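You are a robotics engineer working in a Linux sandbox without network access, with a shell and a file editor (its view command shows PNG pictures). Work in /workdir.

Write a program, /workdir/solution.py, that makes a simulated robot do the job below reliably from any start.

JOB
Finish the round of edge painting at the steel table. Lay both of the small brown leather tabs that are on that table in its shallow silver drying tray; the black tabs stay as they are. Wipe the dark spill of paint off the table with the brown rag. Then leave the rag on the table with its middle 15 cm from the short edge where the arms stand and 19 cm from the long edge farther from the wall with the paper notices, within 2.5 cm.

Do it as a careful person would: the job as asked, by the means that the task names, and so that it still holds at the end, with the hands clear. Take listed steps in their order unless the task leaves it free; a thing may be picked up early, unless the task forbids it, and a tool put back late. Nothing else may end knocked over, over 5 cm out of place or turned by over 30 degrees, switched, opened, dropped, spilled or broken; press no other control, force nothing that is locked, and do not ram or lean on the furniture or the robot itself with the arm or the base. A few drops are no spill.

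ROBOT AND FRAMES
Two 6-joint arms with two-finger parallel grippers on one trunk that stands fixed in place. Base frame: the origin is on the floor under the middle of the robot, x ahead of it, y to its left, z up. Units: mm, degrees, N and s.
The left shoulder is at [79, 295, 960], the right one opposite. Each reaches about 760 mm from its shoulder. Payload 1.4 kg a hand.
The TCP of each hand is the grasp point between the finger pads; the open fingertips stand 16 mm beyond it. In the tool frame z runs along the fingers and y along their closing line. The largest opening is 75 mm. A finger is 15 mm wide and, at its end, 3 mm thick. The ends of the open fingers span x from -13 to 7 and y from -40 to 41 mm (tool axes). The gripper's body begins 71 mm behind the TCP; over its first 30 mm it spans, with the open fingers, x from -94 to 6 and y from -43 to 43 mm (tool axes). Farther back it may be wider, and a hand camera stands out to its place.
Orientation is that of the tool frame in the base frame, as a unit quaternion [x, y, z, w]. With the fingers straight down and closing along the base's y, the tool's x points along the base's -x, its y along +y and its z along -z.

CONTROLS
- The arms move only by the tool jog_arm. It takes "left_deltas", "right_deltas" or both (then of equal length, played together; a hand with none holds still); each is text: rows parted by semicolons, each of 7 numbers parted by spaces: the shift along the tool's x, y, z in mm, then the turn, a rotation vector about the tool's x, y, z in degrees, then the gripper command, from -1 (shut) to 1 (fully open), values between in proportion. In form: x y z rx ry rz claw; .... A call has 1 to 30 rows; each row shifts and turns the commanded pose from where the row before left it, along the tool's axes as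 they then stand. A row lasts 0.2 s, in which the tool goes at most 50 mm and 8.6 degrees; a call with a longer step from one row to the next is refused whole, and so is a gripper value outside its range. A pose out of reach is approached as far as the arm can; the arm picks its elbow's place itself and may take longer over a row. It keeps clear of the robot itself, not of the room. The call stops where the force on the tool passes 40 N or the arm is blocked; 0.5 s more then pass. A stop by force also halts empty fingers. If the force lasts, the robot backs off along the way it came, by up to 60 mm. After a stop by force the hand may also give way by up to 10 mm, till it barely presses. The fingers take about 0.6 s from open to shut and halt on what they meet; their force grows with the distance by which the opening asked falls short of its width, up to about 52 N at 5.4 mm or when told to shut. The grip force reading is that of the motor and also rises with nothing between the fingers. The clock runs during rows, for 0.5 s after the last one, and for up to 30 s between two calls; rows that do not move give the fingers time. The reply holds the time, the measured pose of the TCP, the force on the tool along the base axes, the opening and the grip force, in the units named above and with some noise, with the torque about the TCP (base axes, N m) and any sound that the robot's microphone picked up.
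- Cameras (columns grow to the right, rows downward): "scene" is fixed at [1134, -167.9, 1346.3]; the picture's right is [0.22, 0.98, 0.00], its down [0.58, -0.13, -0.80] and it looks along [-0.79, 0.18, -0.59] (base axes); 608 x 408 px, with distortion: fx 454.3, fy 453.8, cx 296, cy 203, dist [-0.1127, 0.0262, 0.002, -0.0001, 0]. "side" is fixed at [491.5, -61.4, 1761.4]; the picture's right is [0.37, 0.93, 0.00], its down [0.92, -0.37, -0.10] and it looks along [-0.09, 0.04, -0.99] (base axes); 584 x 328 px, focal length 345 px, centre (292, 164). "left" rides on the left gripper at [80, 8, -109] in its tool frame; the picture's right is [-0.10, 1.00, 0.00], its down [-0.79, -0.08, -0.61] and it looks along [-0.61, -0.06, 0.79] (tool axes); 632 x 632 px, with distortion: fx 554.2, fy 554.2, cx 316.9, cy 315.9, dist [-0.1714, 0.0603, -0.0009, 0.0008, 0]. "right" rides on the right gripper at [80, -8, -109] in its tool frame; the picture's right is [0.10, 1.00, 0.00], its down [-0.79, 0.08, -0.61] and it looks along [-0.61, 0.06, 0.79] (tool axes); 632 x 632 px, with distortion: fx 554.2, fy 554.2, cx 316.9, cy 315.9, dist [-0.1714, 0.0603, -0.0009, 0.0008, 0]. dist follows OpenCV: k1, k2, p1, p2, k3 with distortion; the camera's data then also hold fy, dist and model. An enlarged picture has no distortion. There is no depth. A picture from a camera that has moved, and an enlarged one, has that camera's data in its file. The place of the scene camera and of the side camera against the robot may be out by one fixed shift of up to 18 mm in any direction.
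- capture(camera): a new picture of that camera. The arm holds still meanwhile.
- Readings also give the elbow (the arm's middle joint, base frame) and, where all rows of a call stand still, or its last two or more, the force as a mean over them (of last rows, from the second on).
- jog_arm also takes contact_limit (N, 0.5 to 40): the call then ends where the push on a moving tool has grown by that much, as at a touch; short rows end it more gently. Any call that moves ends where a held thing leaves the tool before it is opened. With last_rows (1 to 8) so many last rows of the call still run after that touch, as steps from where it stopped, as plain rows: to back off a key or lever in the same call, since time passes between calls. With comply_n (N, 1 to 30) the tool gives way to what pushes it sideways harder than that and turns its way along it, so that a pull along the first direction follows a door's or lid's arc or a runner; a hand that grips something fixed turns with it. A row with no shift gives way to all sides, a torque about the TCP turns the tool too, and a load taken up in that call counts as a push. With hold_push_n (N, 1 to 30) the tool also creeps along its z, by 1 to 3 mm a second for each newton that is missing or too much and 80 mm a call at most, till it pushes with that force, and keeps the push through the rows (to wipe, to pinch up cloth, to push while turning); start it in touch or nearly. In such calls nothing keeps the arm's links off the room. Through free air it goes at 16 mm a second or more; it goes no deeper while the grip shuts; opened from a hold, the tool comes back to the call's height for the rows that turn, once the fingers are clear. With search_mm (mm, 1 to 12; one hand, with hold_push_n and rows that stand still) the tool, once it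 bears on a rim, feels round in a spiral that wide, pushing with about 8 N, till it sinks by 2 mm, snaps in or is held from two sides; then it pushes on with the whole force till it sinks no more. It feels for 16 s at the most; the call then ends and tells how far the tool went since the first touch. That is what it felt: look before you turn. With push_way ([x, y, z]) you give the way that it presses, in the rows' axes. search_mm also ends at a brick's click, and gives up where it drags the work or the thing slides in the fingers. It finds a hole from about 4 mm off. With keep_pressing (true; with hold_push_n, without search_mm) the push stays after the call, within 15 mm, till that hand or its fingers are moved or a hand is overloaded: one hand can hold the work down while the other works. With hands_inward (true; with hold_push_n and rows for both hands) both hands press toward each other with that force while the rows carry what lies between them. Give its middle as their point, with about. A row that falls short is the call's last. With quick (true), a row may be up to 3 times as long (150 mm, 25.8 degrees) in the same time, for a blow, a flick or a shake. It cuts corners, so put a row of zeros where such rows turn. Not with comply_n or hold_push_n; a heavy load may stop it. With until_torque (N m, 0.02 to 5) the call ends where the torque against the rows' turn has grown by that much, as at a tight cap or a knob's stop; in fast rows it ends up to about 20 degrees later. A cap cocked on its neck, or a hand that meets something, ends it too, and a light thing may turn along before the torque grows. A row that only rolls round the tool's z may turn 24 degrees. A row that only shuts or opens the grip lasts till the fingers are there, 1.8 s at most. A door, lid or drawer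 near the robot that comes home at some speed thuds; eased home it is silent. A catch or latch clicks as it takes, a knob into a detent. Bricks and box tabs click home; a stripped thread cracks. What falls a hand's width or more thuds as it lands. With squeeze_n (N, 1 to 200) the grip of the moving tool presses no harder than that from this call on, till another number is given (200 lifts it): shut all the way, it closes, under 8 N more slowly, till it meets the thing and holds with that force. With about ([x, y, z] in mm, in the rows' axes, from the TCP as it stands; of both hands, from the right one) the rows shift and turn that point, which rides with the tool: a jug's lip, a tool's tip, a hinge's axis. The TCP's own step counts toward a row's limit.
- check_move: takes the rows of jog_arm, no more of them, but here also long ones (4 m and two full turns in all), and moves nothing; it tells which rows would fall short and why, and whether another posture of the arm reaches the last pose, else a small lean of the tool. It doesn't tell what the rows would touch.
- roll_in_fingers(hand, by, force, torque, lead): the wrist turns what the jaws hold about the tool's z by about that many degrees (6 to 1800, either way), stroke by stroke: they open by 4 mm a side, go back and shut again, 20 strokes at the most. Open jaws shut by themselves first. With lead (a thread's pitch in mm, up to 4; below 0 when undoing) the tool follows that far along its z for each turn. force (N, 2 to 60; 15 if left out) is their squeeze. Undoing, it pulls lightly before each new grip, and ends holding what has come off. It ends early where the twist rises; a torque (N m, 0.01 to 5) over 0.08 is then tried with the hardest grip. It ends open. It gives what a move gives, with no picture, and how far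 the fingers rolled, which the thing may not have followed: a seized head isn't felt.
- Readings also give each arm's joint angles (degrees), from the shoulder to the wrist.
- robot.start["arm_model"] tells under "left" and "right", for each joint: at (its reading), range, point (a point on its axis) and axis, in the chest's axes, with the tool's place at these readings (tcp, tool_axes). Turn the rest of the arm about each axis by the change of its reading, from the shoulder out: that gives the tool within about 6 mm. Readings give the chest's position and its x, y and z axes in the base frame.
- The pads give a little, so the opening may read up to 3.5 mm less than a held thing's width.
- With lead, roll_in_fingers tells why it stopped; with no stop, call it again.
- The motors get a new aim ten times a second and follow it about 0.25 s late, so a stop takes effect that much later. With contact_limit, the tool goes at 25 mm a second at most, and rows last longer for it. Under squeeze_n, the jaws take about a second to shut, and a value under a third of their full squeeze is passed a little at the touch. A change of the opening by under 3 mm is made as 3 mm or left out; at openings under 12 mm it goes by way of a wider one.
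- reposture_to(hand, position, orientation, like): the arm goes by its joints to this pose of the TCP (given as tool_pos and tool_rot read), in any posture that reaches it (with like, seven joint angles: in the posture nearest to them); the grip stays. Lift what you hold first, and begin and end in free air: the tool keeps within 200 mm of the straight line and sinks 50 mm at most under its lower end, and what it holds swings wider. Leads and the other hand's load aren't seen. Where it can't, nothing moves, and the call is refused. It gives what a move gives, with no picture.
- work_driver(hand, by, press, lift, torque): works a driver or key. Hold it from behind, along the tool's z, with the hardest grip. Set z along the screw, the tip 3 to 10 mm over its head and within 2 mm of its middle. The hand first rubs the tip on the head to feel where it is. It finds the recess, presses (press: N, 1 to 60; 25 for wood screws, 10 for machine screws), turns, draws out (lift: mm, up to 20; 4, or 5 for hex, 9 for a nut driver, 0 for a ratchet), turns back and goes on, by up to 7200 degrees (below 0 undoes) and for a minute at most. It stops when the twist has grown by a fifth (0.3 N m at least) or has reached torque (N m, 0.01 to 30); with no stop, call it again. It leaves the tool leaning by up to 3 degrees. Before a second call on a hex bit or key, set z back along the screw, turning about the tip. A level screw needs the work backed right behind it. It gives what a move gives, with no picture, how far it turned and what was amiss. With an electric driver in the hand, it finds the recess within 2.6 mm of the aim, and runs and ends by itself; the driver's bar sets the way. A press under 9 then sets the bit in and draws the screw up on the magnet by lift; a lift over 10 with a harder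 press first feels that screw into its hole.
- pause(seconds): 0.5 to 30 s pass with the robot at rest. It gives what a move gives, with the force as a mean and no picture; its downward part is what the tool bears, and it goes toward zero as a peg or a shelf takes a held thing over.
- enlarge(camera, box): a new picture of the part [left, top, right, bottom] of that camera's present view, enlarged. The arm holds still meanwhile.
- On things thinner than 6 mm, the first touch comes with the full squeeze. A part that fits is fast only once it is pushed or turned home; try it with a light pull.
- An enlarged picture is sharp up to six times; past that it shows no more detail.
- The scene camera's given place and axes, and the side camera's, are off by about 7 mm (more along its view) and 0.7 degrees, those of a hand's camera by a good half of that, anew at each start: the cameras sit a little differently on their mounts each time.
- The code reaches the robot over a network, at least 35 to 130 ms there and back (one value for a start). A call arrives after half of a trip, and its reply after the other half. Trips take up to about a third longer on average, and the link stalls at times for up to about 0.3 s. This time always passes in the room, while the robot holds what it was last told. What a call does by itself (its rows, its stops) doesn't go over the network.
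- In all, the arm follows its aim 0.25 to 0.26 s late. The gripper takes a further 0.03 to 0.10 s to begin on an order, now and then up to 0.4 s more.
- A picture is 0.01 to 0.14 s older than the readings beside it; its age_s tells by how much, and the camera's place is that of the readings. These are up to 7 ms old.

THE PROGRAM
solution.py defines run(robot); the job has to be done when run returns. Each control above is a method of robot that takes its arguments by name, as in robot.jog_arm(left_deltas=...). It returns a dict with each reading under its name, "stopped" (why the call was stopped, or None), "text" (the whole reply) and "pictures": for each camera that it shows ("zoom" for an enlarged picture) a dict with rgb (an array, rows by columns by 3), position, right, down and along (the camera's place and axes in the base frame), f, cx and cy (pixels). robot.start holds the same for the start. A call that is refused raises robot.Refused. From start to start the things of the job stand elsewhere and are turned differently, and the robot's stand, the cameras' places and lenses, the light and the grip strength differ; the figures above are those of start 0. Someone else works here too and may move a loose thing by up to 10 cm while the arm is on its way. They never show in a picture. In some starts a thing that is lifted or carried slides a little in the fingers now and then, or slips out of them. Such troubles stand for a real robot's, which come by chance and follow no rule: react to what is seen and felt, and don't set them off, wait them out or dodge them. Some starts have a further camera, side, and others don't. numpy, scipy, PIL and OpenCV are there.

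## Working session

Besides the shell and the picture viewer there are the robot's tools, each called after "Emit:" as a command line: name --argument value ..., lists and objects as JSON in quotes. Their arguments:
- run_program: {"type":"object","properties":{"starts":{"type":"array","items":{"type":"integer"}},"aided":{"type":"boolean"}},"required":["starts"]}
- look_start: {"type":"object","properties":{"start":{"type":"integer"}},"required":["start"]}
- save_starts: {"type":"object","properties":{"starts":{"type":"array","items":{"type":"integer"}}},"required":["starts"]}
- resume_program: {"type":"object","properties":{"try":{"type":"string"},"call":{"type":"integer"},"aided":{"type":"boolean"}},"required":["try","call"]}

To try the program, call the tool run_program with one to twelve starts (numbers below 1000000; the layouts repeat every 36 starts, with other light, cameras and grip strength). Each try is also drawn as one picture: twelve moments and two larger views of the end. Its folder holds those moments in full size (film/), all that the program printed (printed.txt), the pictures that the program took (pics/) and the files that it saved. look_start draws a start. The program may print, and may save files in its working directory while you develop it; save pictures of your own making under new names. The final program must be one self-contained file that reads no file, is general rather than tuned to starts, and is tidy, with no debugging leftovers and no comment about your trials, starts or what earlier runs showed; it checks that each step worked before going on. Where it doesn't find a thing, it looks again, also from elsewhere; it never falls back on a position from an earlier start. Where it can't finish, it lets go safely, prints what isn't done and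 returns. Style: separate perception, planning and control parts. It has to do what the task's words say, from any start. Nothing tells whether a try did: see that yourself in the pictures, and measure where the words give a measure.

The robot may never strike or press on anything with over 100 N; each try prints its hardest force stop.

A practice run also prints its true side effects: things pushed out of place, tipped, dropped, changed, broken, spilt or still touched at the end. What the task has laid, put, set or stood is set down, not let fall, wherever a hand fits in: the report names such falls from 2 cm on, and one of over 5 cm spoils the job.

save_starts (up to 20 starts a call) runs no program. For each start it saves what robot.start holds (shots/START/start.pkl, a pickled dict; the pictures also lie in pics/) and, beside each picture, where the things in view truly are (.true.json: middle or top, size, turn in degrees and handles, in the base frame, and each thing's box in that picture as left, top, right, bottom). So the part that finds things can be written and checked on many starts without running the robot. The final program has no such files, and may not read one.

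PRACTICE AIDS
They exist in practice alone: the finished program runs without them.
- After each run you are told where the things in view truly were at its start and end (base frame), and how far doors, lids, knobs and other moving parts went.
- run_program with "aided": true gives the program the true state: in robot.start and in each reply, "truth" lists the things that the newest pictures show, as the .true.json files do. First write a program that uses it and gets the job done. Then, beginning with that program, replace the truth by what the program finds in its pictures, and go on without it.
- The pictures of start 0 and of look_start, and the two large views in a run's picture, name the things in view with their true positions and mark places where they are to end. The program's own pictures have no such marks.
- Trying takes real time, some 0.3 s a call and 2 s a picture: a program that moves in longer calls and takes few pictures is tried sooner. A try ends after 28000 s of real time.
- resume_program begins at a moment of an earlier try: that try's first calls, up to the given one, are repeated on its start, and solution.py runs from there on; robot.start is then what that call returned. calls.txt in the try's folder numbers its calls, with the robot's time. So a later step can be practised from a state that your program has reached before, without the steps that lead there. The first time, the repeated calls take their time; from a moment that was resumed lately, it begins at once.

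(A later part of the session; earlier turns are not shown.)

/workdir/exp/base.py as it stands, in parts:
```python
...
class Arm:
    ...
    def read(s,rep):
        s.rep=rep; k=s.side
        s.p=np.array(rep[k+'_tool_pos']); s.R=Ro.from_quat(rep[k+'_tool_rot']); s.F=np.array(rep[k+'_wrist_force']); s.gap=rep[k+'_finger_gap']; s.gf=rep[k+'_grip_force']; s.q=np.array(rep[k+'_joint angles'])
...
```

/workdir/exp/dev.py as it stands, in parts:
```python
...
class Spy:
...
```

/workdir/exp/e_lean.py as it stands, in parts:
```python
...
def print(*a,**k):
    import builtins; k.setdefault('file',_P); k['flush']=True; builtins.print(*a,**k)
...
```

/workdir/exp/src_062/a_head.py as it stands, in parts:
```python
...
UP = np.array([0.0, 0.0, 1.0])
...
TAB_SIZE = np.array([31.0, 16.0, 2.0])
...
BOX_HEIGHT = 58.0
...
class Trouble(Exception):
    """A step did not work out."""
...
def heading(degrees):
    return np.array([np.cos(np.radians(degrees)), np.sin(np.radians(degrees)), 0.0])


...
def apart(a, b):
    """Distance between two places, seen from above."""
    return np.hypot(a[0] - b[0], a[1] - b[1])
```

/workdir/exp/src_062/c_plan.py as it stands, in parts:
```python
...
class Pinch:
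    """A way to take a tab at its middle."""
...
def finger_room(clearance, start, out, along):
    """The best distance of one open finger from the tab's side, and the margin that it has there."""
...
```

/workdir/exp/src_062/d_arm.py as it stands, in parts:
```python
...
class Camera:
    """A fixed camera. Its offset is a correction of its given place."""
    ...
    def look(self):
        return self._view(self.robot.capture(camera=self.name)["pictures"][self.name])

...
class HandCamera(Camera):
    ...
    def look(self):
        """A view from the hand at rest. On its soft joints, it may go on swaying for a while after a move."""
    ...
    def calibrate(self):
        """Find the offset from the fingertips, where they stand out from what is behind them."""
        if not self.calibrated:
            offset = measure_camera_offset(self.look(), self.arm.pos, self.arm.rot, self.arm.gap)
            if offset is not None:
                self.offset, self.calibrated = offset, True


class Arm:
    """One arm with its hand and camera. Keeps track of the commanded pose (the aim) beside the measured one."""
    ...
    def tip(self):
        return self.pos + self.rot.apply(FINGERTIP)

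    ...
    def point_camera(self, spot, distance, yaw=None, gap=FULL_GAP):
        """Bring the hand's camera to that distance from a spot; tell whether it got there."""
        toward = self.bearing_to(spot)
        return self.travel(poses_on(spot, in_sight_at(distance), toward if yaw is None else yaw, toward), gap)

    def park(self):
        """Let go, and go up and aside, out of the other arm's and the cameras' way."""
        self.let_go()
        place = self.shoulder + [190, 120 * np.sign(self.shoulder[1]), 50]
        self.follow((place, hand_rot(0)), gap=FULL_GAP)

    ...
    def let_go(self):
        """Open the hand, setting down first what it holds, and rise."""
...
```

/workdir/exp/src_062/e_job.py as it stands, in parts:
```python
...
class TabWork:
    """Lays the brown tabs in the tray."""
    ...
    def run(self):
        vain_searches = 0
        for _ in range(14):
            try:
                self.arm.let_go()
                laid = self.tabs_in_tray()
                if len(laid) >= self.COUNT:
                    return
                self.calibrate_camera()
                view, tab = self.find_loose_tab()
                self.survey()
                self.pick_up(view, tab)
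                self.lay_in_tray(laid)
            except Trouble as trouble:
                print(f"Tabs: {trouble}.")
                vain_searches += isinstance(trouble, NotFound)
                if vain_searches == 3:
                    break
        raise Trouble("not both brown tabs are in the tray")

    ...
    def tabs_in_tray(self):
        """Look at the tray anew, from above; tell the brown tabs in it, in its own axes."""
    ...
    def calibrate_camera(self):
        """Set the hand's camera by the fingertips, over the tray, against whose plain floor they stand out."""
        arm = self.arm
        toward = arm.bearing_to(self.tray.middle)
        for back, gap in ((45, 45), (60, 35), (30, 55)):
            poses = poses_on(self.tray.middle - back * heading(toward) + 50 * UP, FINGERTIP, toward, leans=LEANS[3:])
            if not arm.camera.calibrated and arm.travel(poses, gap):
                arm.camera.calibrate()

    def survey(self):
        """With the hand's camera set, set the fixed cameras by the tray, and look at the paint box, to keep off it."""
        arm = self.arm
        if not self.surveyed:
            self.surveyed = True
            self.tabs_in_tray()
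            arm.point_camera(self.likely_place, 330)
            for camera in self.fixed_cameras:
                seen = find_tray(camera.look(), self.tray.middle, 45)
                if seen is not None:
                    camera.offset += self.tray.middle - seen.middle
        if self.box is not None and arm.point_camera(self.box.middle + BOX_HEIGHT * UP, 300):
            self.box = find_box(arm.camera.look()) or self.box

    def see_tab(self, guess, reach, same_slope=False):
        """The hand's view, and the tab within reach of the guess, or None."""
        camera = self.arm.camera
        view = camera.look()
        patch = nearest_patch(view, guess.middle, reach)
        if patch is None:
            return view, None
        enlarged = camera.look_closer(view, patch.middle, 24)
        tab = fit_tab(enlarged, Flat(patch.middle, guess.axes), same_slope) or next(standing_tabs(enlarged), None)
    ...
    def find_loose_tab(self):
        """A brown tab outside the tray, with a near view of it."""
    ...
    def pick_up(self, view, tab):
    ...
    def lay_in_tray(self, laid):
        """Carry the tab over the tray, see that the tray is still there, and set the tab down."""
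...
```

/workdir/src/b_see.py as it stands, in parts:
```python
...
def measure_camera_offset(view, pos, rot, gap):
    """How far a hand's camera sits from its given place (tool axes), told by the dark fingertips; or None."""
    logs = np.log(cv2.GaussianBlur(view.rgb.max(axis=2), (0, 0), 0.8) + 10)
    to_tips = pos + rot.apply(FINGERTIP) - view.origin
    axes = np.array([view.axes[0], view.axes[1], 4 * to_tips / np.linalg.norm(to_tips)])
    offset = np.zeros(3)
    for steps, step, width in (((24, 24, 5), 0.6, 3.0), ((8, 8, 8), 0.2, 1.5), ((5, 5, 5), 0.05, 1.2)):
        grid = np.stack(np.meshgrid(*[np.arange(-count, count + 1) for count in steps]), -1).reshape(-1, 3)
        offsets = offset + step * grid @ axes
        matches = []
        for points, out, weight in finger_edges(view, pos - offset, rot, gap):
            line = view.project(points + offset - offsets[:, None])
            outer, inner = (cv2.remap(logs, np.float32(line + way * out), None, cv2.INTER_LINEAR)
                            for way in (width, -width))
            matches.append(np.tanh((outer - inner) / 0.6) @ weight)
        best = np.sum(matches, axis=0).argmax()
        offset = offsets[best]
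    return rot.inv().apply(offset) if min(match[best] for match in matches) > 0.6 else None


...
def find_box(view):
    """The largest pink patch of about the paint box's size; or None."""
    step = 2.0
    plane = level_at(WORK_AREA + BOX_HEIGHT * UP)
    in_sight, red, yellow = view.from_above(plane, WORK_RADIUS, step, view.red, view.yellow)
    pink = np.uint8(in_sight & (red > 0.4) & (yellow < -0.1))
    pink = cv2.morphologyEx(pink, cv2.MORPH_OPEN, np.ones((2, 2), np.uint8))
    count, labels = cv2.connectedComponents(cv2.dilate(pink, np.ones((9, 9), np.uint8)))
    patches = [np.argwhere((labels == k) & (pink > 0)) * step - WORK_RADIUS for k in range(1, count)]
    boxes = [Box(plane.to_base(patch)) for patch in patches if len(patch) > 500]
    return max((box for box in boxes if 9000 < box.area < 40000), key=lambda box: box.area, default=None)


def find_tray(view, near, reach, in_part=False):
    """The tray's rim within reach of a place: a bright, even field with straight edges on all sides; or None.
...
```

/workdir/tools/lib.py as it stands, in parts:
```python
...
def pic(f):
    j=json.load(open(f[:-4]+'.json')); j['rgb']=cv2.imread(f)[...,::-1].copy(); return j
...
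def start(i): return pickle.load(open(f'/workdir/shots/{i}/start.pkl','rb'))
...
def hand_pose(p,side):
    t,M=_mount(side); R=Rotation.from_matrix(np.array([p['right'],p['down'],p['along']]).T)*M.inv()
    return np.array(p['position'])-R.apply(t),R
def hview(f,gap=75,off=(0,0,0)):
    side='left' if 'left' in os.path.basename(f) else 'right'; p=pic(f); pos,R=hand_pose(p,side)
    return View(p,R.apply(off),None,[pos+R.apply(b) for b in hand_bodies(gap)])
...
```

```bash
cd /workdir; sed -i 's|np.tanh((outer - inner) / 0.6) @ weight|np.tanh((outer - inner) / 0.3) @ weight|; s|for match in matches) > 0.6 else None|for match in matches) > 0.75 else None|' src/b_see.py; sed -i 's|> 0.6 else None|> 0.75 else None|' tools/caltest.py; python3 tools/caltest.py 062 063 | awk '{print}' | sed 's/right old//; s/left old//' | cut -c5-130 | head -24; cat > /tmp/a.py <<'E'
exec(open('/workdir/tools/lib.py').read())
r='runs/063_start9888/pics/'
for f,gap in (('024',35),('033',55),('118',45),('199',45),('206',35),('375',45),('382',35),('389',55),('427',45),('501',45),('593',45),('024',45),('024',38)):
    f=r+f+'_right.png'; pos,R=hand_pose(pic(f),'right'); print(f[-14:],gap,measure_camera_offset(hview(f,gap),pos,R,gap))
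E
python3 /tmp/a.py
```

```text
start7001  [-1.6 -1.4  1.2] new [-1.5 -1.4  1.2] m 0.89 |  [-0.8  3.   7.7] new [-0.8  3.   7.9] m 0.87 1.0s
start7112  [-5.1 -6.1  7.2] new [-5.  -6.   7.5] m 0.89 |  [ 6.  -0.6 -1.9] new [ 5.6 -0.6 -2. ] m 0.79 1.0s
start7223  [-3.6 -1.   3.9] new [-3.3 -1.   3.8] m 0.94 |  [-3.1  1.9 12.2] new [-3.2  1.9 12.6] m 0.79 1.1s
start7334  [ 2.2 -0.2 -2.2] new [ 2.4 -0.2 -2.4] m 0.96 |  [-2.6 -2.5 -3.1] new [-2.4 -2.4 -3.5] m 0.73 1.0s
start7445  [-1.2 -0.2  5.6] new [-1.3 -0.2  5.8] m 0.97 |  [-5.1 -2.   3.4] new [-5.  -2.   3.5] m 0.90 0.9s
start7556  [ 4.2 -1.4 -3.7] new [ 4.2 -1.4 -4. ] m 0.95 |  [-2.6 -2.  -0.6] new [-2.4 -2.  -0.7] m 0.77 1.0s
start7667  [-3.  -0.6 -0.4] new [-2.8 -0.6 -0.6] m 0.94 |  [ 3.1  2.1 -2.3] new [ 3.   2.1 -2.6] m 0.87 1.1s
start7778  [-1.7 -1.6  8.2] new [-1.6 -1.6  8.2] m 0.82 |  [ 3.1  0.4 -2.3] new [ 3.1  0.5 -2.6] m 0.83 1.2s
start7889  [ 1.  -0.5 -2.3] new [ 1.  -0.5 -2.4] m 0.99 |  [-4.9 -1.6  3.2] new [-4.6 -1.6  3.2] m 0.79 0.8s
start8000  [ 1.3 -5.  -2.4] new [ 1.3 -4.9 -2.6] m 0.83 |  [-1.9  1.8 -3.3] new [-1.7  1.8 -4. ] m 0.86 1.1s
start8111  [ 1.9  2.3 -3. ] new [ 1.9  2.3 -3.3] m 0.98 |  [2.1 1.2 3.7] new [1.9 1.1 4. ] m 0.76 1.3s
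start8222  [ 3.  -4.   0.9] new [ 2.8 -3.9  1. ] m 0.94 |  [-0.7  1.6  0.1] new [-0.5  1.7 -0. ] m 0.82 0.5s
start10110  [1.7 2.5 1.4] new [1.6 2.5 1.3] m 0.94 |  None new [0.6 3.6 0.8] m 0.81 1.4s
start10221  [ 2.7 -1.9 -1.1] new [ 2.6 -1.9 -1.1] m 0.99 |  [-2.5  2.3  5.1] new [-2.5  2.3  5.1] m 0.85 1.4s
start9000  [-3.2 -1.7 -3.6] new [-2.6 -1.7 -4.6] m 0.89 |  [-1.8 -4.8  0.1] new [-1.3 -4.8 -0.4] m 0.76 1.1s
start9111  [0.8 0.5 0.2] new [ 0.8  0.5 -0.1] m 0.97 |  [-1.5 -2.1  7.8] new [-1.7 -2.1  8.1] m 0.86 0.9s
start9222  [-6.1 -0.8  3.9] new [-5.6 -0.8  3.3] m 0.93 |  [ 4.3 -1.5 -1. ] new [ 4.1 -1.4 -1.2] m 0.81 1.1s
start9333  [5.9 1.6 1.6] new [5.7 1.7 2. ] m 0.92 |  [-4.   0.3 -1.3] new [-3.7  0.3 -1.6] m 0.82 1.0s
start9444  [-0.6 -1.4  2.3] new [-0.6 -1.5  2.4] m 0.98 |  [-1.4  5.2 -3.9] new [-1.4  5.2 -4.4] m 0.83 0.9s
start9555  [-2.5 -0.6  4.3] new [-2.4 -0.6  4.3] m 0.95 |  [ 6.2 -1.5 -1. ] new [ 5.9 -1.5 -0.9] m 0.86 0.7s
start9666  [-1.2 -2.5 -1. ] new [-1.2 -2.4 -1.2] m 0.92 |  [-7.2 -3.6  2.2] new [-6.7 -3.6  1.9] m 0.80 1.6s
start9777  [-4.5 -0.5  0.6] new [-4.1 -0.6  0.1] m 0.95 |  [ 3.2 -1.6 -6.9] new [ 3.3 -1.5 -7.6] m 0.94 0.9s
start9888  None new [  8.4 -10.3  -8.6] m 0.01 |  [ 0.7  4.3 -2.9] new [ 0.6  4.3 -3.3] m 0.83 1.5s
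start9999  [-3.5 -6.4  0.9] new [-3.3 -6.4  0.7] m 0.84 |  [-0.3  0.7  4. ] new [-0.3  0.7  4.1] m 0.79 0.4s
/024_right.png 35 [ 6.71 -4.59 -5.81]
/033_right.png 55 [ 6.85 -4.6  -6.2 ]
/118_right.png 45 [ 7.14 -4.63 -6.48]
/199_right.png 45 [ 6.71 -4.59 -5.81]
/206_right.png 35 [ 6.71 -4.59 -5.81]
/375_right.png 45 [ 7.52 -4.71 -7.19]
/382_right.png 35 [ 5.54 -4.43 -3.95]
/389_right.png 55 [ 5.97 -4.47 -4.63]
/427_right.png 45 [ 6.71 -4.59 -5.81]
/501_right.png 45 [ 6.71 -4.59 -5.81]
/593_right.png 45 [ 6.67 -4.59 -5.84]
/024_right.png 45 None
/024_right.png 38 [ 12.21  -5.39 -14.6 ]
```

```bash
cd /workdir; sed -i 's|for match in matches) > 0.75 else None|for match in matches) > 0.7 else None|' src/b_see.py; python3 - <<'E'
p='src/e_job.py'; s=open(p).read()
def rep(old,new):
    global s
    assert s.count(old)==1,old
    s=s.replace(old,new)
rep('''                arm.camera.calibrate()

    def survey(self):
        """With the hand's camera set, set the fixed cameras by the tray, and look at the paint box, to keep off it."""
        arm = self.arm
        if not self.surveyed:
            self.surveyed = True
            self.tabs_in_tray()
            arm.point_camera(self.likely_place, 330)
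            for camera in self.fixed_cameras:
                seen = find_tray(camera.look(), self.tray.middle, 45)
                if seen is not None:
                    camera.offset += self.tray.middle - seen.middle
        if self.box is not None and arm.point_camera(self.box.middle + BOX_HEIGHT * UP, 300):
            self.box = find_box(arm.camera.look()) or self.box
''','''                arm.camera.calibrate()
        if not arm.camera.calibrated:
            raise Trouble("the hand's camera did not make out the fingertips")

    def survey(self):
        """Once the hand's camera is set, set the fixed cameras by the tray."""
        if not self.surveyed:
            self.surveyed = True
            self.tabs_in_tray()
            self.arm.point_camera(self.likely_place, 330)
            for camera in self.fixed_cameras:
                seen = find_tray(camera.look(), self.tray.middle, 45)
                if seen is not None:
                    camera.offset += self.tray.middle - seen.middle

    def locate_box(self, near):
        """Look at the paint box from above, to keep off it, till it is in the middle of the view."""
        for _ in range(3):
            expected = near if self.box is None else self.box.middle
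            if self.arm.point_camera(expected + BOX_HEIGHT * UP, 300):
                self.box = find_box(self.arm.camera.look()) or self.box
            if self.box is None or apart(self.box.middle, expected) < 20:
                break
''')
rep('''                self.survey()
''','''                self.survey()
                self.locate_box(tab.middle)
''')
open(p,'w').write(s)
p='src/b_see.py'; s=open(p).read()
rep('''    """The largest pink patch of about the paint box's size; or None."""''','''    """The largest pink patch that may be the paint box, or a good part of it; or None."""''')
rep("9000 < box.area < 40000","4000 < box.area < 40000")
open(p,'w').write(s)
E
cat > exp/e_hard.py <<'E'


MODE = "ends"
def _plan_pinch(tab, yaw, clearance):
    by_sides = yaw % 180 == 0
    width = TAB_SIZE[1] if by_sides else TAB_SIZE[0]
    along, out = heading(yaw)[:2], heading(yaw + 90)[:2]
    pinches = []
    for slide in (range(-7, 8) if by_sides and MODE == "slide" else [0]):
        (room_a, a), (room_b, b) = (finger_room(clearance, along * slide + way * width / 2, way, along) for way in (out, -out))
        merit = min(room_a, room_b) - 0.1 * abs(slide) - (10 if by_sides == (MODE == "ends") else 0)
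        pinches.append(Pinch(yaw, along * slide + out * (a - b) / 2, width + a + b, width, merit))
    return max(pinches, key=lambda p: p.merit)
plan_pinch = _plan_pinch
_box_room = box_room
def box_room(*a, **k):
    return _box_room(*a, **k) + (7 if k.get("sight") else 0)

def run(robot):
    truth0 = robot.start["truth"]
    robot = Spy(robot)
    left, right = Arm(robot, "left"), Arm(robot, "right")
    w = TabWork(right, [Camera(robot, "scene"), Camera(robot, "side")])
    left.park()
    hard = np.array(truth0[0]["centre"], float)
    w.tabs_in_tray(); w.calibrate_camera()
    w.likely_place = hard
    def snap():
        right.point_camera(hard + [20, -10, 0], 200); right.camera.look()
        return list(_ST["truth"])
    before = snap()
    for k in range(3):
        try:
            view, tab = w.find_loose_tab(); w.locate_box(tab.middle)
            w.pick_up(view, tab)
            print("picked", right.gap, "box room", [round(_box_room(w.box, (right.pos - UP * (right.tip[2] - 750), right.rot), right.gap + 6, sight=True), 1)])
            w.lay_in_tray([])
            break
        except Trouble as e:
            print("TROUBLE", e); right.let_go()
    after = snap()
    moved = []
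    for t in before[1:]:
        same = [o for o in after if o["name"] == t["name"] and "centre" in o]
        if not same or "centre" not in t or apart(t["centre"], hard) > 60 and t["name"] == "leather tab": continue
        cost = lambda o: np.linalg.norm(np.subtract(o["centre"], t["centre"])) + 0.1 * abs((o.get("yaw", 0) - t.get("yaw", 0) + 90) % 180 - 90)
        o = min(same, key=cost)
        if cost(o) > 1.5: moved.append((t["name"][:11], (np.array(t["centre"]) - hard)[:2].tolist(), round(cost(o), 1)))
    print("n", len(before), "moved", moved)
E
./build.sh exp/dev.py exp/e_hard.py; python3 -c "print([(s,s%36) for s in (11016,11018,11022,11028,11029,11030,11036,11039,11045,11051)])"
```

```text
1457 solution.py
[(11016, 0), (11018, 2), (11022, 6), (11028, 12), (11029, 13), (11030, 14), (11036, 20), (11039, 23), (11045, 29), (11051, 35)]
```

Emit:
run_program --starts '[9222,7223,7445,7001,9444,7667]' --aided true

```text
start 9222: the program ran to its end; ended at 102 s after 144 calls; force stops 0; side effects: none; picture: runs/064_start9222/film.png
truly, at the start (base frame, mm): leather tab middle [442.0, -35.0, 751.0], turned -90.0 degrees; drying tray middle [650.0, -195.0, 758.0], turned 0.0 degrees; leather tab middle [472.0, 35.0, 751.0], turned -90.0 degrees; wiping rag middle [486.0, 193.0, 760.0], its own corners [[407.0, 237.0, 759.0], [412.0, 141.0, 762.0], [560.0, 120.0, 757.0], [552.0, 213.0, 760.0]], 39% lying open; steel table top [980.0, 130.0, 750.0], turned -90.0 degrees; leather tab middle [396.0, 64.0, 751.0], turned -66.0 degrees; leather tab middle [374.0, 57.0, 751.0], turned -88.0 degrees; leather tab middle [549.0, 126.0, 751.0], turned -45.0 degrees; leather tab middle [420.0, 53.0, 751.0], turned -68.0 degrees; leather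 tab middle [489.0, 78.0, 751.0], turned -40.0 degrees; pink box roller middle [408.0, -174.0, 794.0], turned to 0.0 degrees (shut 0.0, open 360.0); leather tab middle [497.0, 64.0, 753.0], turned -79.0 degrees; leather tab middle [520.0, 75.0, 752.0], turned 75.0 degrees; leather tab middle [532.0, 80.0, 754.0], turned 33.0 degrees; leather tab middle [569.0, 92.0, 758.0], turned 1.0 degrees; leather tab middle [515.0, 52.0, 751.0], turned -96.0 degrees
truly, at the end (base frame, mm): leather tab middle [619.0, -210.0, 753.0], turned -85.0 degrees; drying tray middle [650.0, -195.0, 758.0], turned 0.0 degrees; leather tab middle [472.0, 35.0, 751.0], turned -90.0 degrees; wiping rag middle [486.0, 193.0, 760.0], its own corners [[407.0, 237.0, 759.0], [412.0, 141.0, 762.0], [560.0, 120.0, 757.0], [552.0, 213.0, 760.0]], 39% lying open; steel table top [980.0, 130.0, 750.0], turned -90.0 degrees; pink paint box flap middle [414.0, -102.0, 807.0], turned to -0.0 degrees (shut 0.0, open 115.0); leather tab middle [469.0, -46.0, 754.0], turned -45.0 degrees; leather tab middle [493.0, -48.0, 759.0], turned -43.0 degrees; leather tab middle [482.0, -25.0, 758.0], turned 2.0 degrees; leather tab middle [475.0, -68.0, 755.0], turned -63.0 degrees; leather tab middle [491.0, -45.0, 756.0], turned 31.0 degrees; leather tab middle [479.0, -28.0, 755.0], turned -7.0 degrees; leather tab middle [473.0, -32.0, 753.0], turned -13.0 degrees; leather tab middle [484.0, -56.0, 752.0], turned 20.0 degrees; leather tab middle [493.0, -25.0, 756.0], turned 56.0 degrees; leather tab middle [489.0, -73.0, 752.0], turned 10.0 degrees
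truly, parts that move: pink box roller turns from 0 (shut) to 360 (open) degrees: 0 at the start, 0 to 0 on the way, 0 at the end; pink paint box flap turns from 0 (shut) to 115 (open) degrees: -0 at the start, -0 to -0 on the way, -0 at the end
picked 29.4 box room [np.float64(-2.7)]
n 16 moved []

start 7223: the program ran to its end; ended at 113 s after 178 calls; force stops 0; side effects: none; picture: runs/064_start7223/film.png
truly, at the start (base frame, mm): leather tab middle [442.0, -85.0, 751.0], turned -90.0 degrees; drying tray middle [650.0, -245.0, 758.0], turned 0.0 degrees; leather tab middle [472.0, -15.0, 751.0], turned -90.0 degrees; wiping rag middle [486.0, 143.0, 760.0], its own corners [[407.0, 187.0, 759.0], [412.0, 91.0, 762.0], [560.0, 70.0, 757.0], [552.0, 163.0, 760.0]], 39% lying open; steel table top [980.0, 80.0, 750.0], turned -90.0 degrees; pink paint box flap middle [414.0, -152.0, 807.0], turned to -0.0 degrees (shut 0.0, open 115.0); leather tab middle [390.0, -68.0, 751.0], turned -58.0 degrees; edge paint box middle [410.0, -194.0, 788.0], turned -95.0 degrees; pink box roller middle [408.0, -224.0, 794.0], turned to 0.0 degrees (shut 0.0, open 360.0); leather tab middle [374.0, 7.0, 751.0], turned -88.0 degrees; leather tab middle [396.0, 14.0, 751.0], turned -66.0 degrees; leather tab middle [420.0, 3.0, 751.0], turned -68.0 degrees; round bamboo stand middle [424.0, -198.0, 759.0], turned -90.0 degrees; leather tab middle [469.0, -96.0, 754.0], turned -45.0 degrees; leather tab middle [473.0, -82.0, 753.0], turned -13.0 degrees; leather tab middle [482.0, -75.0, 759.0], turned 2.0 degrees
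truly, at the end (base frame, mm): leather tab middle [581.0, -250.0, 753.0], turned -83.0 degrees; drying tray middle [650.0, -245.0, 758.0], turned 0.0 degrees; leather tab middle [472.0, -15.0, 751.0], turned -90.0 degrees; wiping rag middle [486.0, 143.0, 760.0], its own corners [[407.0, 187.0, 759.0], [412.0, 91.0, 762.0], [560.0, 70.0, 757.0], [552.0, 163.0, 760.0]], 39% lying open; steel table top [980.0, 80.0, 750.0], turned -90.0 degrees; leather tab middle [482.0, -75.0, 758.0], turned 2.0 degrees; leather tab middle [493.0, -98.0, 759.0], turned -43.0 degrees; leather tab middle [479.0, -78.0, 755.0], turned -7.0 degrees; leather tab middle [491.0, -95.0, 756.0], turned 31.0 degrees; leather tab middle [469.0, -96.0, 754.0], turned -45.0 degrees; leather tab middle [493.0, -75.0, 756.0], turned 56.0 degrees; leather tab middle [473.0, -82.0, 753.0], turned -13.0 degrees; leather tab middle [480.0, -90.0, 751.0], turned 13.0 degrees; leather tab middle [484.0, -106.0, 752.0], turned 20.0 degrees; leather tab middle [475.0, -118.0, 755.0], turned -63.0 degrees; leather tab middle [497.0, -75.0, 751.0], turned -46.0 degrees
truly, parts that move: pink paint box flap turns from 0 (shut) to 115 (open) degrees: -0 at the start, -0 to -0 on the way, -0 at the end; pink box roller turns from 0 (shut) to 360 (open) degrees: 0 at the start, 0 to 0 on the way, 0 at the end
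picked 29.8 box room [np.float64(-8.0)]
n 16 moved []

start 7445: the program ran to its end; ended at 99 s after 116 calls; force stops 0; side effects: none; picture: runs/064_start7445/film.png
truly, at the start (base frame, mm): leather tab middle [392.0, -135.0, 751.0], turned -90.0 degrees; drying tray middle [600.0, -295.0, 758.0], turned 0.0 degrees; leather tab middle [422.0, -65.0, 751.0], turned -90.0 degrees; wiping rag middle [436.0, 93.0, 760.0], its own corners [[357.0, 137.0, 759.0], [362.0, 41.0, 762.0], [510.0, 20.0, 757.0], [502.0, 113.0, 760.0]], 39% lying open; pink paint box flap middle [364.0, -202.0, 807.0], turned to -0.0 degrees (shut 0.0, open 115.0); edge paint box middle [360.0, -244.0, 788.0], turned -95.0 degrees; pink box roller middle [358.0, -274.0, 794.0], turned to 0.0 degrees (shut 0.0, open 360.0); round bamboo stand middle [374.0, -249.0, 759.0], turned -90.0 degrees; leather tab middle [425.0, -168.0, 755.0], turned -63.0 degrees; leather tab middle [340.0, -118.0, 751.0], turned -58.0 degrees; leather tab middle [419.0, -146.0, 754.0], turned -45.0 degrees; leather tab middle [443.0, -149.0, 759.0], turned -43.0 degrees; leather tab middle [432.0, -126.0, 759.0], turned 2.0 degrees; leather tab middle [434.0, -156.0, 752.0], turned 20.0 degrees; leather tab middle [444.0, -186.0, 755.0], turned -35.0 degrees; leather tab middle [423.0, -132.0, 753.0], turned -13.0 degrees
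truly, at the end (base frame, mm): leather tab middle [565.0, -294.0, 753.0], turned -92.0 degrees; drying tray middle [600.0, -295.0, 758.0], turned 0.0 degrees; leather tab middle [422.0, -65.0, 751.0], turned -90.0 degrees; wiping rag middle [436.0, 93.0, 760.0], its own corners [[357.0, 137.0, 759.0], [362.0, 41.0, 762.0], [510.0, 20.0, 757.0], [502.0, 113.0, 760.0]], 39% lying open; leather tab middle [443.0, -149.0, 759.0], turned -43.0 degrees; leather tab middle [419.0, -146.0, 754.0], turned -45.0 degrees; leather tab middle [432.0, -125.0, 758.0], turned 2.0 degrees; leather tab middle [441.0, -145.0, 756.0], turned 31.0 degrees; leather tab middle [429.0, -128.0, 755.0], turned -7.0 degrees; leather tab middle [425.0, -168.0, 755.0], turned -63.0 degrees; leather tab middle [423.0, -132.0, 753.0], turned -13.0 degrees; leather tab middle [434.0, -156.0, 752.0], turned 20.0 degrees; leather tab middle [430.0, -140.0, 751.0], turned 13.0 degrees; leather tab middle [443.0, -125.0, 756.0], turned 56.0 degrees; pink paint box flap middle [364.0, -202.0, 807.0], turned to -0.0 degrees (shut 0.0, open 115.0); leather tab middle [439.0, -173.0, 752.0], turned 10.0 degrees
truly, parts that move: pink paint box flap turns from 0 (shut) to 115 (open) degrees: -0 at the start, -0 to -0 on the way, -0 at the end; pink box roller turns from 0 (shut) to 360 (open) degrees: 0 at the start, 0 to 0 on the way, 0 at the end
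picked 30.0 box room [np.float64(3.4)]
n 16 moved []

start 7001: the program ran to its end; ended at 111 s after 111 calls; force stops 0; side effects: none; picture: runs/064_start7001/film.png
truly, at the start (base frame, mm): leather tab middle [342.0, -35.0, 751.0], turned -90.0 degrees; drying tray middle [550.0, -195.0, 758.0], turned 0.0 degrees; leather tab middle [372.0, 35.0, 751.0], turned -90.0 degrees; wiping rag middle [386.0, 193.0, 760.0], its own corners [[307.0, 237.0, 759.0], [312.0, 141.0, 762.0], [460.0, 120.0, 757.0], [452.0, 213.0, 760.0]], 39% lying open; steel table top [880.0, 130.0, 750.0], turned -90.0 degrees; pink paint box flap middle [314.0, -102.0, 807.0], turned to -0.0 degrees (shut 0.0, open 115.0); edge paint box middle [310.0, -144.0, 788.0], turned -95.0 degrees; pink box roller middle [308.0, -174.0, 794.0], turned to 0.0 degrees (shut 0.0, open 360.0); leather tab middle [290.0, -18.0, 751.0], turned -58.0 degrees; round bamboo stand middle [324.0, -149.0, 759.0], turned -90.0 degrees; leather tab middle [369.0, -46.0, 754.0], turned -45.0 degrees; leather tab middle [375.0, -68.0, 755.0], turned -63.0 degrees; leather tab middle [382.0, -26.0, 759.0], turned 2.0 degrees; leather tab middle [373.0, -32.0, 753.0], turned -13.0 degrees; leather tab middle [379.0, -28.0, 755.0], turned -7.0 degrees; leather tab middle [274.0, 57.0, 751.0], turned -88.0 degrees
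truly, at the end (base frame, mm): leather tab middle [494.0, -198.0, 753.0], turned -79.0 degrees; drying tray middle [550.0, -195.0, 758.0], turned 0.0 degrees; leather tab middle [372.0, 35.0, 751.0], turned -90.0 degrees; wiping rag middle [386.0, 193.0, 760.0], its own corners [[307.0, 237.0, 759.0], [312.0, 141.0, 762.0], [460.0, 120.0, 757.0], [452.0, 213.0, 760.0]], 39% lying open; steel table top [880.0, 130.0, 750.0], turned -90.0 degrees; leather tab middle [382.0, -25.0, 758.0], turned 2.0 degrees; leather tab middle [379.0, -28.0, 755.0], turned -7.0 degrees; leather tab middle [393.0, -49.0, 759.0], turned -43.0 degrees; leather tab middle [369.0, -46.0, 754.0], turned -45.0 degrees; leather tab middle [373.0, -32.0, 753.0], turned -13.0 degrees; leather tab middle [391.0, -45.0, 756.0], turned 31.0 degrees; leather tab middle [393.0, -25.0, 756.0], turned 56.0 degrees; leather tab middle [380.0, -40.0, 751.0], turned 13.0 degrees; leather tab middle [384.0, -56.0, 752.0], turned 20.0 degrees; leather tab middle [375.0, -68.0, 755.0], turned -63.0 degrees; leather tab middle [376.0, -2.0, 754.0], turned 37.0 degrees
truly, parts that move: pink paint box flap turns from 0 (shut) to 115 (open) degrees: -0 at the start, -0 to -0 on the way, -0 at the end; pink box roller turns from 0 (shut) to 360 (open) degrees: 0 at the start, 0 to 0 on the way, 0 at the end
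picked 29.8 box room [np.float64(-0.1)]
n 16 moved [('leather tab', [35.0, 27.0], np.float64(8.2))]

start 9444: the program ran to its end; ended at 103 s after 126 calls; force stops 0; side effects: none; picture: runs/064_start9444/film.png
truly, at the start (base frame, mm): leather tab middle [442.0, -135.0, 751.0], turned -90.0 degrees; drying tray middle [650.0, -295.0, 758.0], turned 0.0 degrees; leather tab middle [466.0, -58.0, 751.0], turned 145.0 degrees; wiping rag middle [486.0, 93.0, 760.0], its own corners [[407.0, 137.0, 759.0], [412.0, 41.0, 762.0], [560.0, 20.0, 757.0], [552.0, 113.0, 760.0]], 39% lying open; steel table top [980.0, 30.0, 750.0], turned -90.0 degrees; pink paint box flap middle [414.0, -202.0, 807.0], turned to -0.0 degrees (shut 0.0, open 115.0); edge paint box middle [410.0, -244.0, 788.0], turned -95.0 degrees; pink box roller middle [408.0, -274.0, 794.0], turned to 0.0 degrees (shut 0.0, open 360.0); leather tab middle [390.0, -118.0, 751.0], turned -58.0 degrees; round bamboo stand middle [424.0, -249.0, 759.0], turned -90.0 degrees; leather tab middle [469.0, -146.0, 754.0], turned -45.0 degrees; leather tab middle [475.0, -168.0, 755.0], turned -63.0 degrees; leather tab middle [473.0, -132.0, 753.0], turned -13.0 degrees; leather tab middle [482.0, -126.0, 759.0], turned 2.0 degrees; leather tab middle [479.0, -128.0, 755.0], turned -7.0 degrees; leather tab middle [374.0, -43.0, 751.0], turned -88.0 degrees
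truly, at the end (base frame, mm): leather tab middle [592.0, -299.0, 753.0], turned -96.0 degrees; drying tray middle [650.0, -295.0, 758.0], turned 0.0 degrees; leather tab middle [466.0, -58.0, 751.0], turned 145.0 degrees; wiping rag middle [486.0, 93.0, 760.0], its own corners [[407.0, 137.0, 759.0], [412.0, 41.0, 762.0], [560.0, 20.0, 757.0], [552.0, 113.0, 760.0]], 39% lying open; steel table top [980.0, 30.0, 750.0], turned -90.0 degrees; leather tab middle [482.0, -125.0, 758.0], turned 2.0 degrees; leather tab middle [493.0, -149.0, 759.0], turned -43.0 degrees; leather tab middle [479.0, -128.0, 755.0], turned -7.0 degrees; leather tab middle [469.0, -146.0, 754.0], turned -45.0 degrees; leather tab middle [491.0, -145.0, 756.0], turned 31.0 degrees; leather tab middle [473.0, -132.0, 753.0], turned -13.0 degrees; leather tab middle [493.0, -125.0, 756.0], turned 56.0 degrees; leather tab middle [480.0, -140.0, 751.0], turned 13.0 degrees; leather tab middle [475.0, -168.0, 755.0], turned -63.0 degrees; leather tab middle [484.0, -156.0, 752.0], turned 20.0 degrees; leather tab middle [497.0, -125.0, 751.0], turned -46.0 degrees
truly, parts that move: pink paint box flap turns from 0 (shut) to 115 (open) degrees: -0 at the start, -0 to -0 on the way, -0 at the end; pink box roller turns from 0 (shut) to 360 (open) degrees: 0 at the start, 0 to 0 on the way, 0 at the end
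picked 29.7 box room [np.float64(-4.1)]
n 16 moved []

start 7667: the program ran to its end; ended at 109 s after 120 calls; force stops 0; side effects: none; picture: runs/064_start7667/film.png
truly, at the start (base frame, mm): leather tab middle [392.0, -85.0, 751.0], turned -90.0 degrees; drying tray middle [600.0, -245.0, 758.0], turned 0.0 degrees; leather tab middle [422.0, -15.0, 751.0], turned -90.0 degrees; wiping rag middle [436.0, 143.0, 760.0], its own corners [[357.0, 187.0, 759.0], [362.0, 91.0, 762.0], [510.0, 70.0, 757.0], [502.0, 163.0, 760.0]], 39% lying open; steel table top [930.0, 80.0, 750.0], turned -90.0 degrees; pink paint box flap middle [364.0, -152.0, 807.0], turned to -0.0 degrees (shut 0.0, open 115.0); edge paint box middle [360.0, -194.0, 788.0], turned -95.0 degrees; pink box roller middle [358.0, -224.0, 794.0], turned to 0.0 degrees (shut 0.0, open 360.0); leather tab middle [340.0, -68.0, 751.0], turned -58.0 degrees; leather tab middle [419.0, -96.0, 754.0], turned -45.0 degrees; leather tab middle [324.0, 7.0, 751.0], turned -88.0 degrees; round bamboo stand middle [374.0, -198.0, 759.0], turned -90.0 degrees; leather tab middle [432.0, -75.0, 759.0], turned 2.0 degrees; leather tab middle [425.0, -118.0, 755.0], turned -63.0 degrees; leather tab middle [423.0, -82.0, 753.0], turned -13.0 degrees; leather tab middle [429.0, -78.0, 755.0], turned -7.0 degrees
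truly, at the end (base frame, mm): leather tab middle [575.0, -240.0, 753.0], turned -92.0 degrees; drying tray middle [600.0, -245.0, 758.0], turned 0.0 degrees; leather tab middle [422.0, -15.0, 751.0], turned -90.0 degrees; wiping rag middle [436.0, 143.0, 760.0], its own corners [[357.0, 187.0, 759.0], [362.0, 91.0, 762.0], [510.0, 70.0, 757.0], [502.0, 163.0, 760.0]], 39% lying open; steel table top [930.0, 80.0, 750.0], turned -90.0 degrees; leather tab middle [432.0, -75.0, 758.0], turned 2.0 degrees; leather tab middle [443.0, -98.0, 759.0], turned -43.0 degrees; leather tab middle [419.0, -96.0, 754.0], turned -45.0 degrees; leather tab middle [429.0, -78.0, 755.0], turned -7.0 degrees; leather tab middle [441.0, -95.0, 756.0], turned 31.0 degrees; leather tab middle [423.0, -82.0, 753.0], turned -13.0 degrees; leather tab middle [443.0, -75.0, 756.0], turned 56.0 degrees; leather tab middle [430.0, -90.0, 751.0], turned 13.0 degrees; leather tab middle [425.0, -118.0, 755.0], turned -63.0 degrees; leather tab middle [434.0, -106.0, 752.0], turned 20.0 degrees; leather tab middle [426.0, -52.0, 754.0], turned 37.0 degrees
truly, parts that move: pink paint box flap turns from 0 (shut) to 115 (open) degrees: -0 at the start, -0 to -0 on the way, -0 at the end; pink box roller turns from 0 (shut) to 360 (open) degrees: 0 at the start, 0 to 0 on the way, 0 at the end
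picked 29.8 box room [np.float64(-2.2)]
n 16 moved []
```

```bash
cd /workdir && cat src/c_plan.py
```

```text
# ------------------------------------------------------------------ planning

FINGERS_DOWN = Rotation.from_quat([0, 1, 0, 0])
LEANS = (0, 6, 12, 18, 24, 30, 36)


def hand_rot(yaw, lean=0.0, toward=None):
    """Fingers down and turned by yaw; their tips swung out by lean, toward that bearing or else straight ahead."""
    return turn(heading((yaw if toward is None else toward) + 90), -lean) * turn(UP, yaw) * FINGERS_DOWN


def poses_on(spot, tool_point, yaw, toward=None, leans=LEANS):
    """Poses that put a point of the tool frame on a spot, the most upright first."""
    rots = [hand_rot(yaw, lean, toward) for lean in leans]
    return [(spot - rot.apply(tool_point), rot) for rot in rots]


def in_sight_at(distance):
    """The point of the tool frame that the hand's camera sees at that distance, well clear of the fingers."""
    return HAND_CAMERA + distance * np.array([-0.36, 0.0, 0.93])


def search_spots(near, shoulder):
    """Spots for a hand to look at: the likeliest, then all of its side of the work area, outward from there."""
    grid = [WORK_AREA + [x, y, 0] for x in (-140, 0, 140) for y in range(-420, 421, 140)]
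    grid = [spot for spot in grid if apart(spot, shoulder) < 720]
    return [np.array([near[0], near[1], TABLE_Z])] + sorted(grid, key=lambda spot: apart(spot, near))


def pinch_axes(tab, yaw):
    """Axes for a hand that is turned by yaw against a tab: y along the closing line, z as upright as that allows."""
    y = tab.axes.apply(heading(yaw + 90))
    x = heading(bearing(y) - 90)
    return Rotation.from_matrix(np.array([x, y, np.cross(x, y)]).T)


def box_room(box, pose, gap, sight=False):
    """How far the paint box is from the hand at a pose, and, with sight, from its camera's view of the fingertips."""
    pos, rot = pose
    bodies = hand_bodies(gap) + [HAND_CAMERA + [[x, y, z] for x in (-20, 20) for y in (-30, 30) for z in (-20, 20)]]
    if sight:
        bodies.append(np.array([HAND_CAMERA, FINGERTIP + [10, -8, 0], FINGERTIP + [10, 8, 0]]))
    shares = np.linspace(0, 1, 9)[:, None, None, None]
    chords = [(shares * body + (1 - shares) * body[:, None]).reshape(-1, 3) for body in bodies]
    points = pos + rot.apply(np.vstack(chords))
    low = points[points[:, 2] < TABLE_Z + BOX_HEIGHT + 8]
    return box.distance(low).min() if box is not None and len(low) else np.inf


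@dataclass
class Pinch:
    """A way to take a tab at its middle."""
    yaw: float          # of the hand against the tab
    spot: np.ndarray    # of the middle between the fingertips, in the tab's axes
    gap: float
    width: float        # of the tab between the fingers
    merit: float
    lean: float = 0.0

    def way_down(self, tab):
        return pinch_axes(tab, self.yaw).apply(-UP)

    def slant(self, tab):
        """The angle between the ends of the fingers and the tab's face."""
        x, _, z = pinch_axes(tab, self.yaw).inv().apply(tab.normal)
        return self.lean + np.degrees(np.arctan2(x, z))

    def pose(self, tab, height):
        """The tool's pose with the fingertips this high over the tab's face. Aslant, their lower corners take it."""
        rot = pinch_axes(tab, self.yaw) * hand_rot(0, self.lean)
        corner = FINGERTIP + [np.clip(self.slant(tab) / 4, -8, 3), 0, 0]
        return tab.to_base(self.spot) - height * self.way_down(tab) - rot.apply(corner), rot

    def is_over(self, tab, pos):
        along, across, _ = pinch_axes(tab, self.yaw).inv().apply(pos - self.pose(tab, 0)[0])
        return abs(along) < 1.8 and abs(across) < 1.1


def finger_room(clearance, start, out, along):
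    """The best distance of one open finger from the tab's side, and the margin that it has there."""
    best = (-np.inf, 0.0)
    for distance in np.arange(2.0, 4.1, 0.5):
        swept = np.array([start + out * d + along * s
                          for d in np.arange(1.0, distance + 3.6, 0.5) for s in np.linspace(-5.5, 5.5, 12)])
        best = max(best, (min(distance, 3.0, clearance.least(swept)) - 0.05 * abs(distance - 3.0), distance))
    return best


def plan_pinch(tab, yaw, clearance):
    """The upright pinch with the most room for the fingers, with the hand turned by yaw against the tab."""
    by_sides = yaw % 180 == 0
    width = TAB_SIZE[1] if by_sides else TAB_SIZE[0]
    along, out = heading(yaw)[:2], heading(yaw + 90)[:2]
    (room_a, a), (room_b, b) = (finger_room(clearance, way * width / 2, way, along) for way in (out, -out))
    return Pinch(yaw, out * (a - b) / 2, width + a + b, width, min(room_a, room_b) - (0 if by_sides else 1.5))


def plan_pinches(tab, clearance, box, arm_bearing, failed):
    """Ways to take the tab that keep off the paint box, the best first; those like the failed ones come later."""
    pinches = []
    for yaw in (0, 90, 180, 270):
        closing = tab.axes.apply(heading(yaw + 90))
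        twist = abs((bearing(closing) - 90 - arm_bearing + 180) % 360 - 180)
        roll = np.degrees(np.arcsin(abs(closing[2])))
        if twist > 116 or roll > 35:
            continue
        upright = plan_pinch(tab, yaw, clearance)
        for lean in range(-18, 31, 6):
            pinch = replace(upright, lean=lean)
            pos, rot = pinch.pose(tab, -3)
            room = box_room(box, (pos, rot), pinch.gap, sight=True)
            likeness = sum(max(1 - (rot.inv() * other).magnitude(), 0) for other in failed)
            pinch.merit -= 0.001 * (3 * twist + 4 * roll ** 2 + lean ** 2 + 2 * min(abs(pinch.slant(tab)), 30) ** 2)
            pinch.merit -= 0.3 * max(8 - room, 0) + 2.5 * likeness
            if room > 0:
                pinches.append(pinch)
    return sorted(pinches, key=lambda pinch: -pinch.merit)


def stroke_over(tab):
    """A line for the shut fingertips that pushes the top of a steeply standing tab the way it leans."""
    top = max(tab.to_base(outline_points(*TAB_FACE, 60)[0]), key=lambda point: point[2])
    way = -heading(bearing(tab.normal))
    return top - 4 * UP - 14 * way, top - 4 * UP + 12 * way


def free_spots_in(tray, laid, shoulder):
    """Spots on the tray's floor, away from the tabs that lie there: one on its middle line, then a nearer one."""
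    def best(offsets):
        spots = [tray.to_base([x, y, 2 - TRAY_SIZE[2]]) for x, y in offsets]
        return max(spots, key=lambda spot: min([60] + [apart(spot, tray.to_base(tab)) for tab in laid])
                   - 0.2 * apart(spot, shoulder))

    return [best((x, 0) for x in range(-35, 36, 10)), best((x, y) for x in (-50, -10) for y in (-25, 25))]


def carry_path(start, end, box, haste):
    """Poses from one to the other at the same height: straight, but round the paint box. With haste, turning early."""
    (pos, rot), (end_pos, end_rot) = start, end
    swing = (rot.inv() * end_rot).as_rotvec(degrees=True)
    tip, end_tip = pos + rot.apply(FINGERTIP), end_pos + end_rot.apply(FINGERTIP)
    count = int(apart(tip, end_tip) / 30) + 1
    path = []
    for share in np.arange(1, count) / count:
        place = (1 - share) * tip * [1, 1, 0] + share * end_tip * [1, 1, 0] + end_tip * UP
        while box is not None and box.distance(place) < 55:
            place += 2 * heading(bearing(place - box.middle))
        turned = rot * turn(swing, min(haste * share, 1))
        path.append((place - turned.apply(FINGERTIP), turned))
    return path + [end]


def wipe_strokes(spill):
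    """Places for the rag's middle: to and fro over the spill, in lanes side by side, to end beyond it."""
    lanes = (0, 0, -14, -14, 14, 14) * 2
    return [spill.middle + [lane, 60 * (-1) ** k, 0] for k, lane in enumerate(lanes)] + [spill.middle + [0, 115, 0]]


def shift_to_place(measures):
    """The shift that brings the rag to its place; None unless most measures of each edge, two at least, agree."""
    shift = np.zeros(3)
    for way, wanted in RAG_PLACE.items():
        distances = [measure[way] for measure in measures if way in measure]
        agreeing = max(([d for d in distances if 0 <= d - least < 20] for least in distances), key=len, default=[])
        if len(agreeing) < 2 or len(agreeing) <= len(distances) / 2:
            return None
        shift += heading(way) * (np.mean(agreeing) - wanted)
    return shift
```

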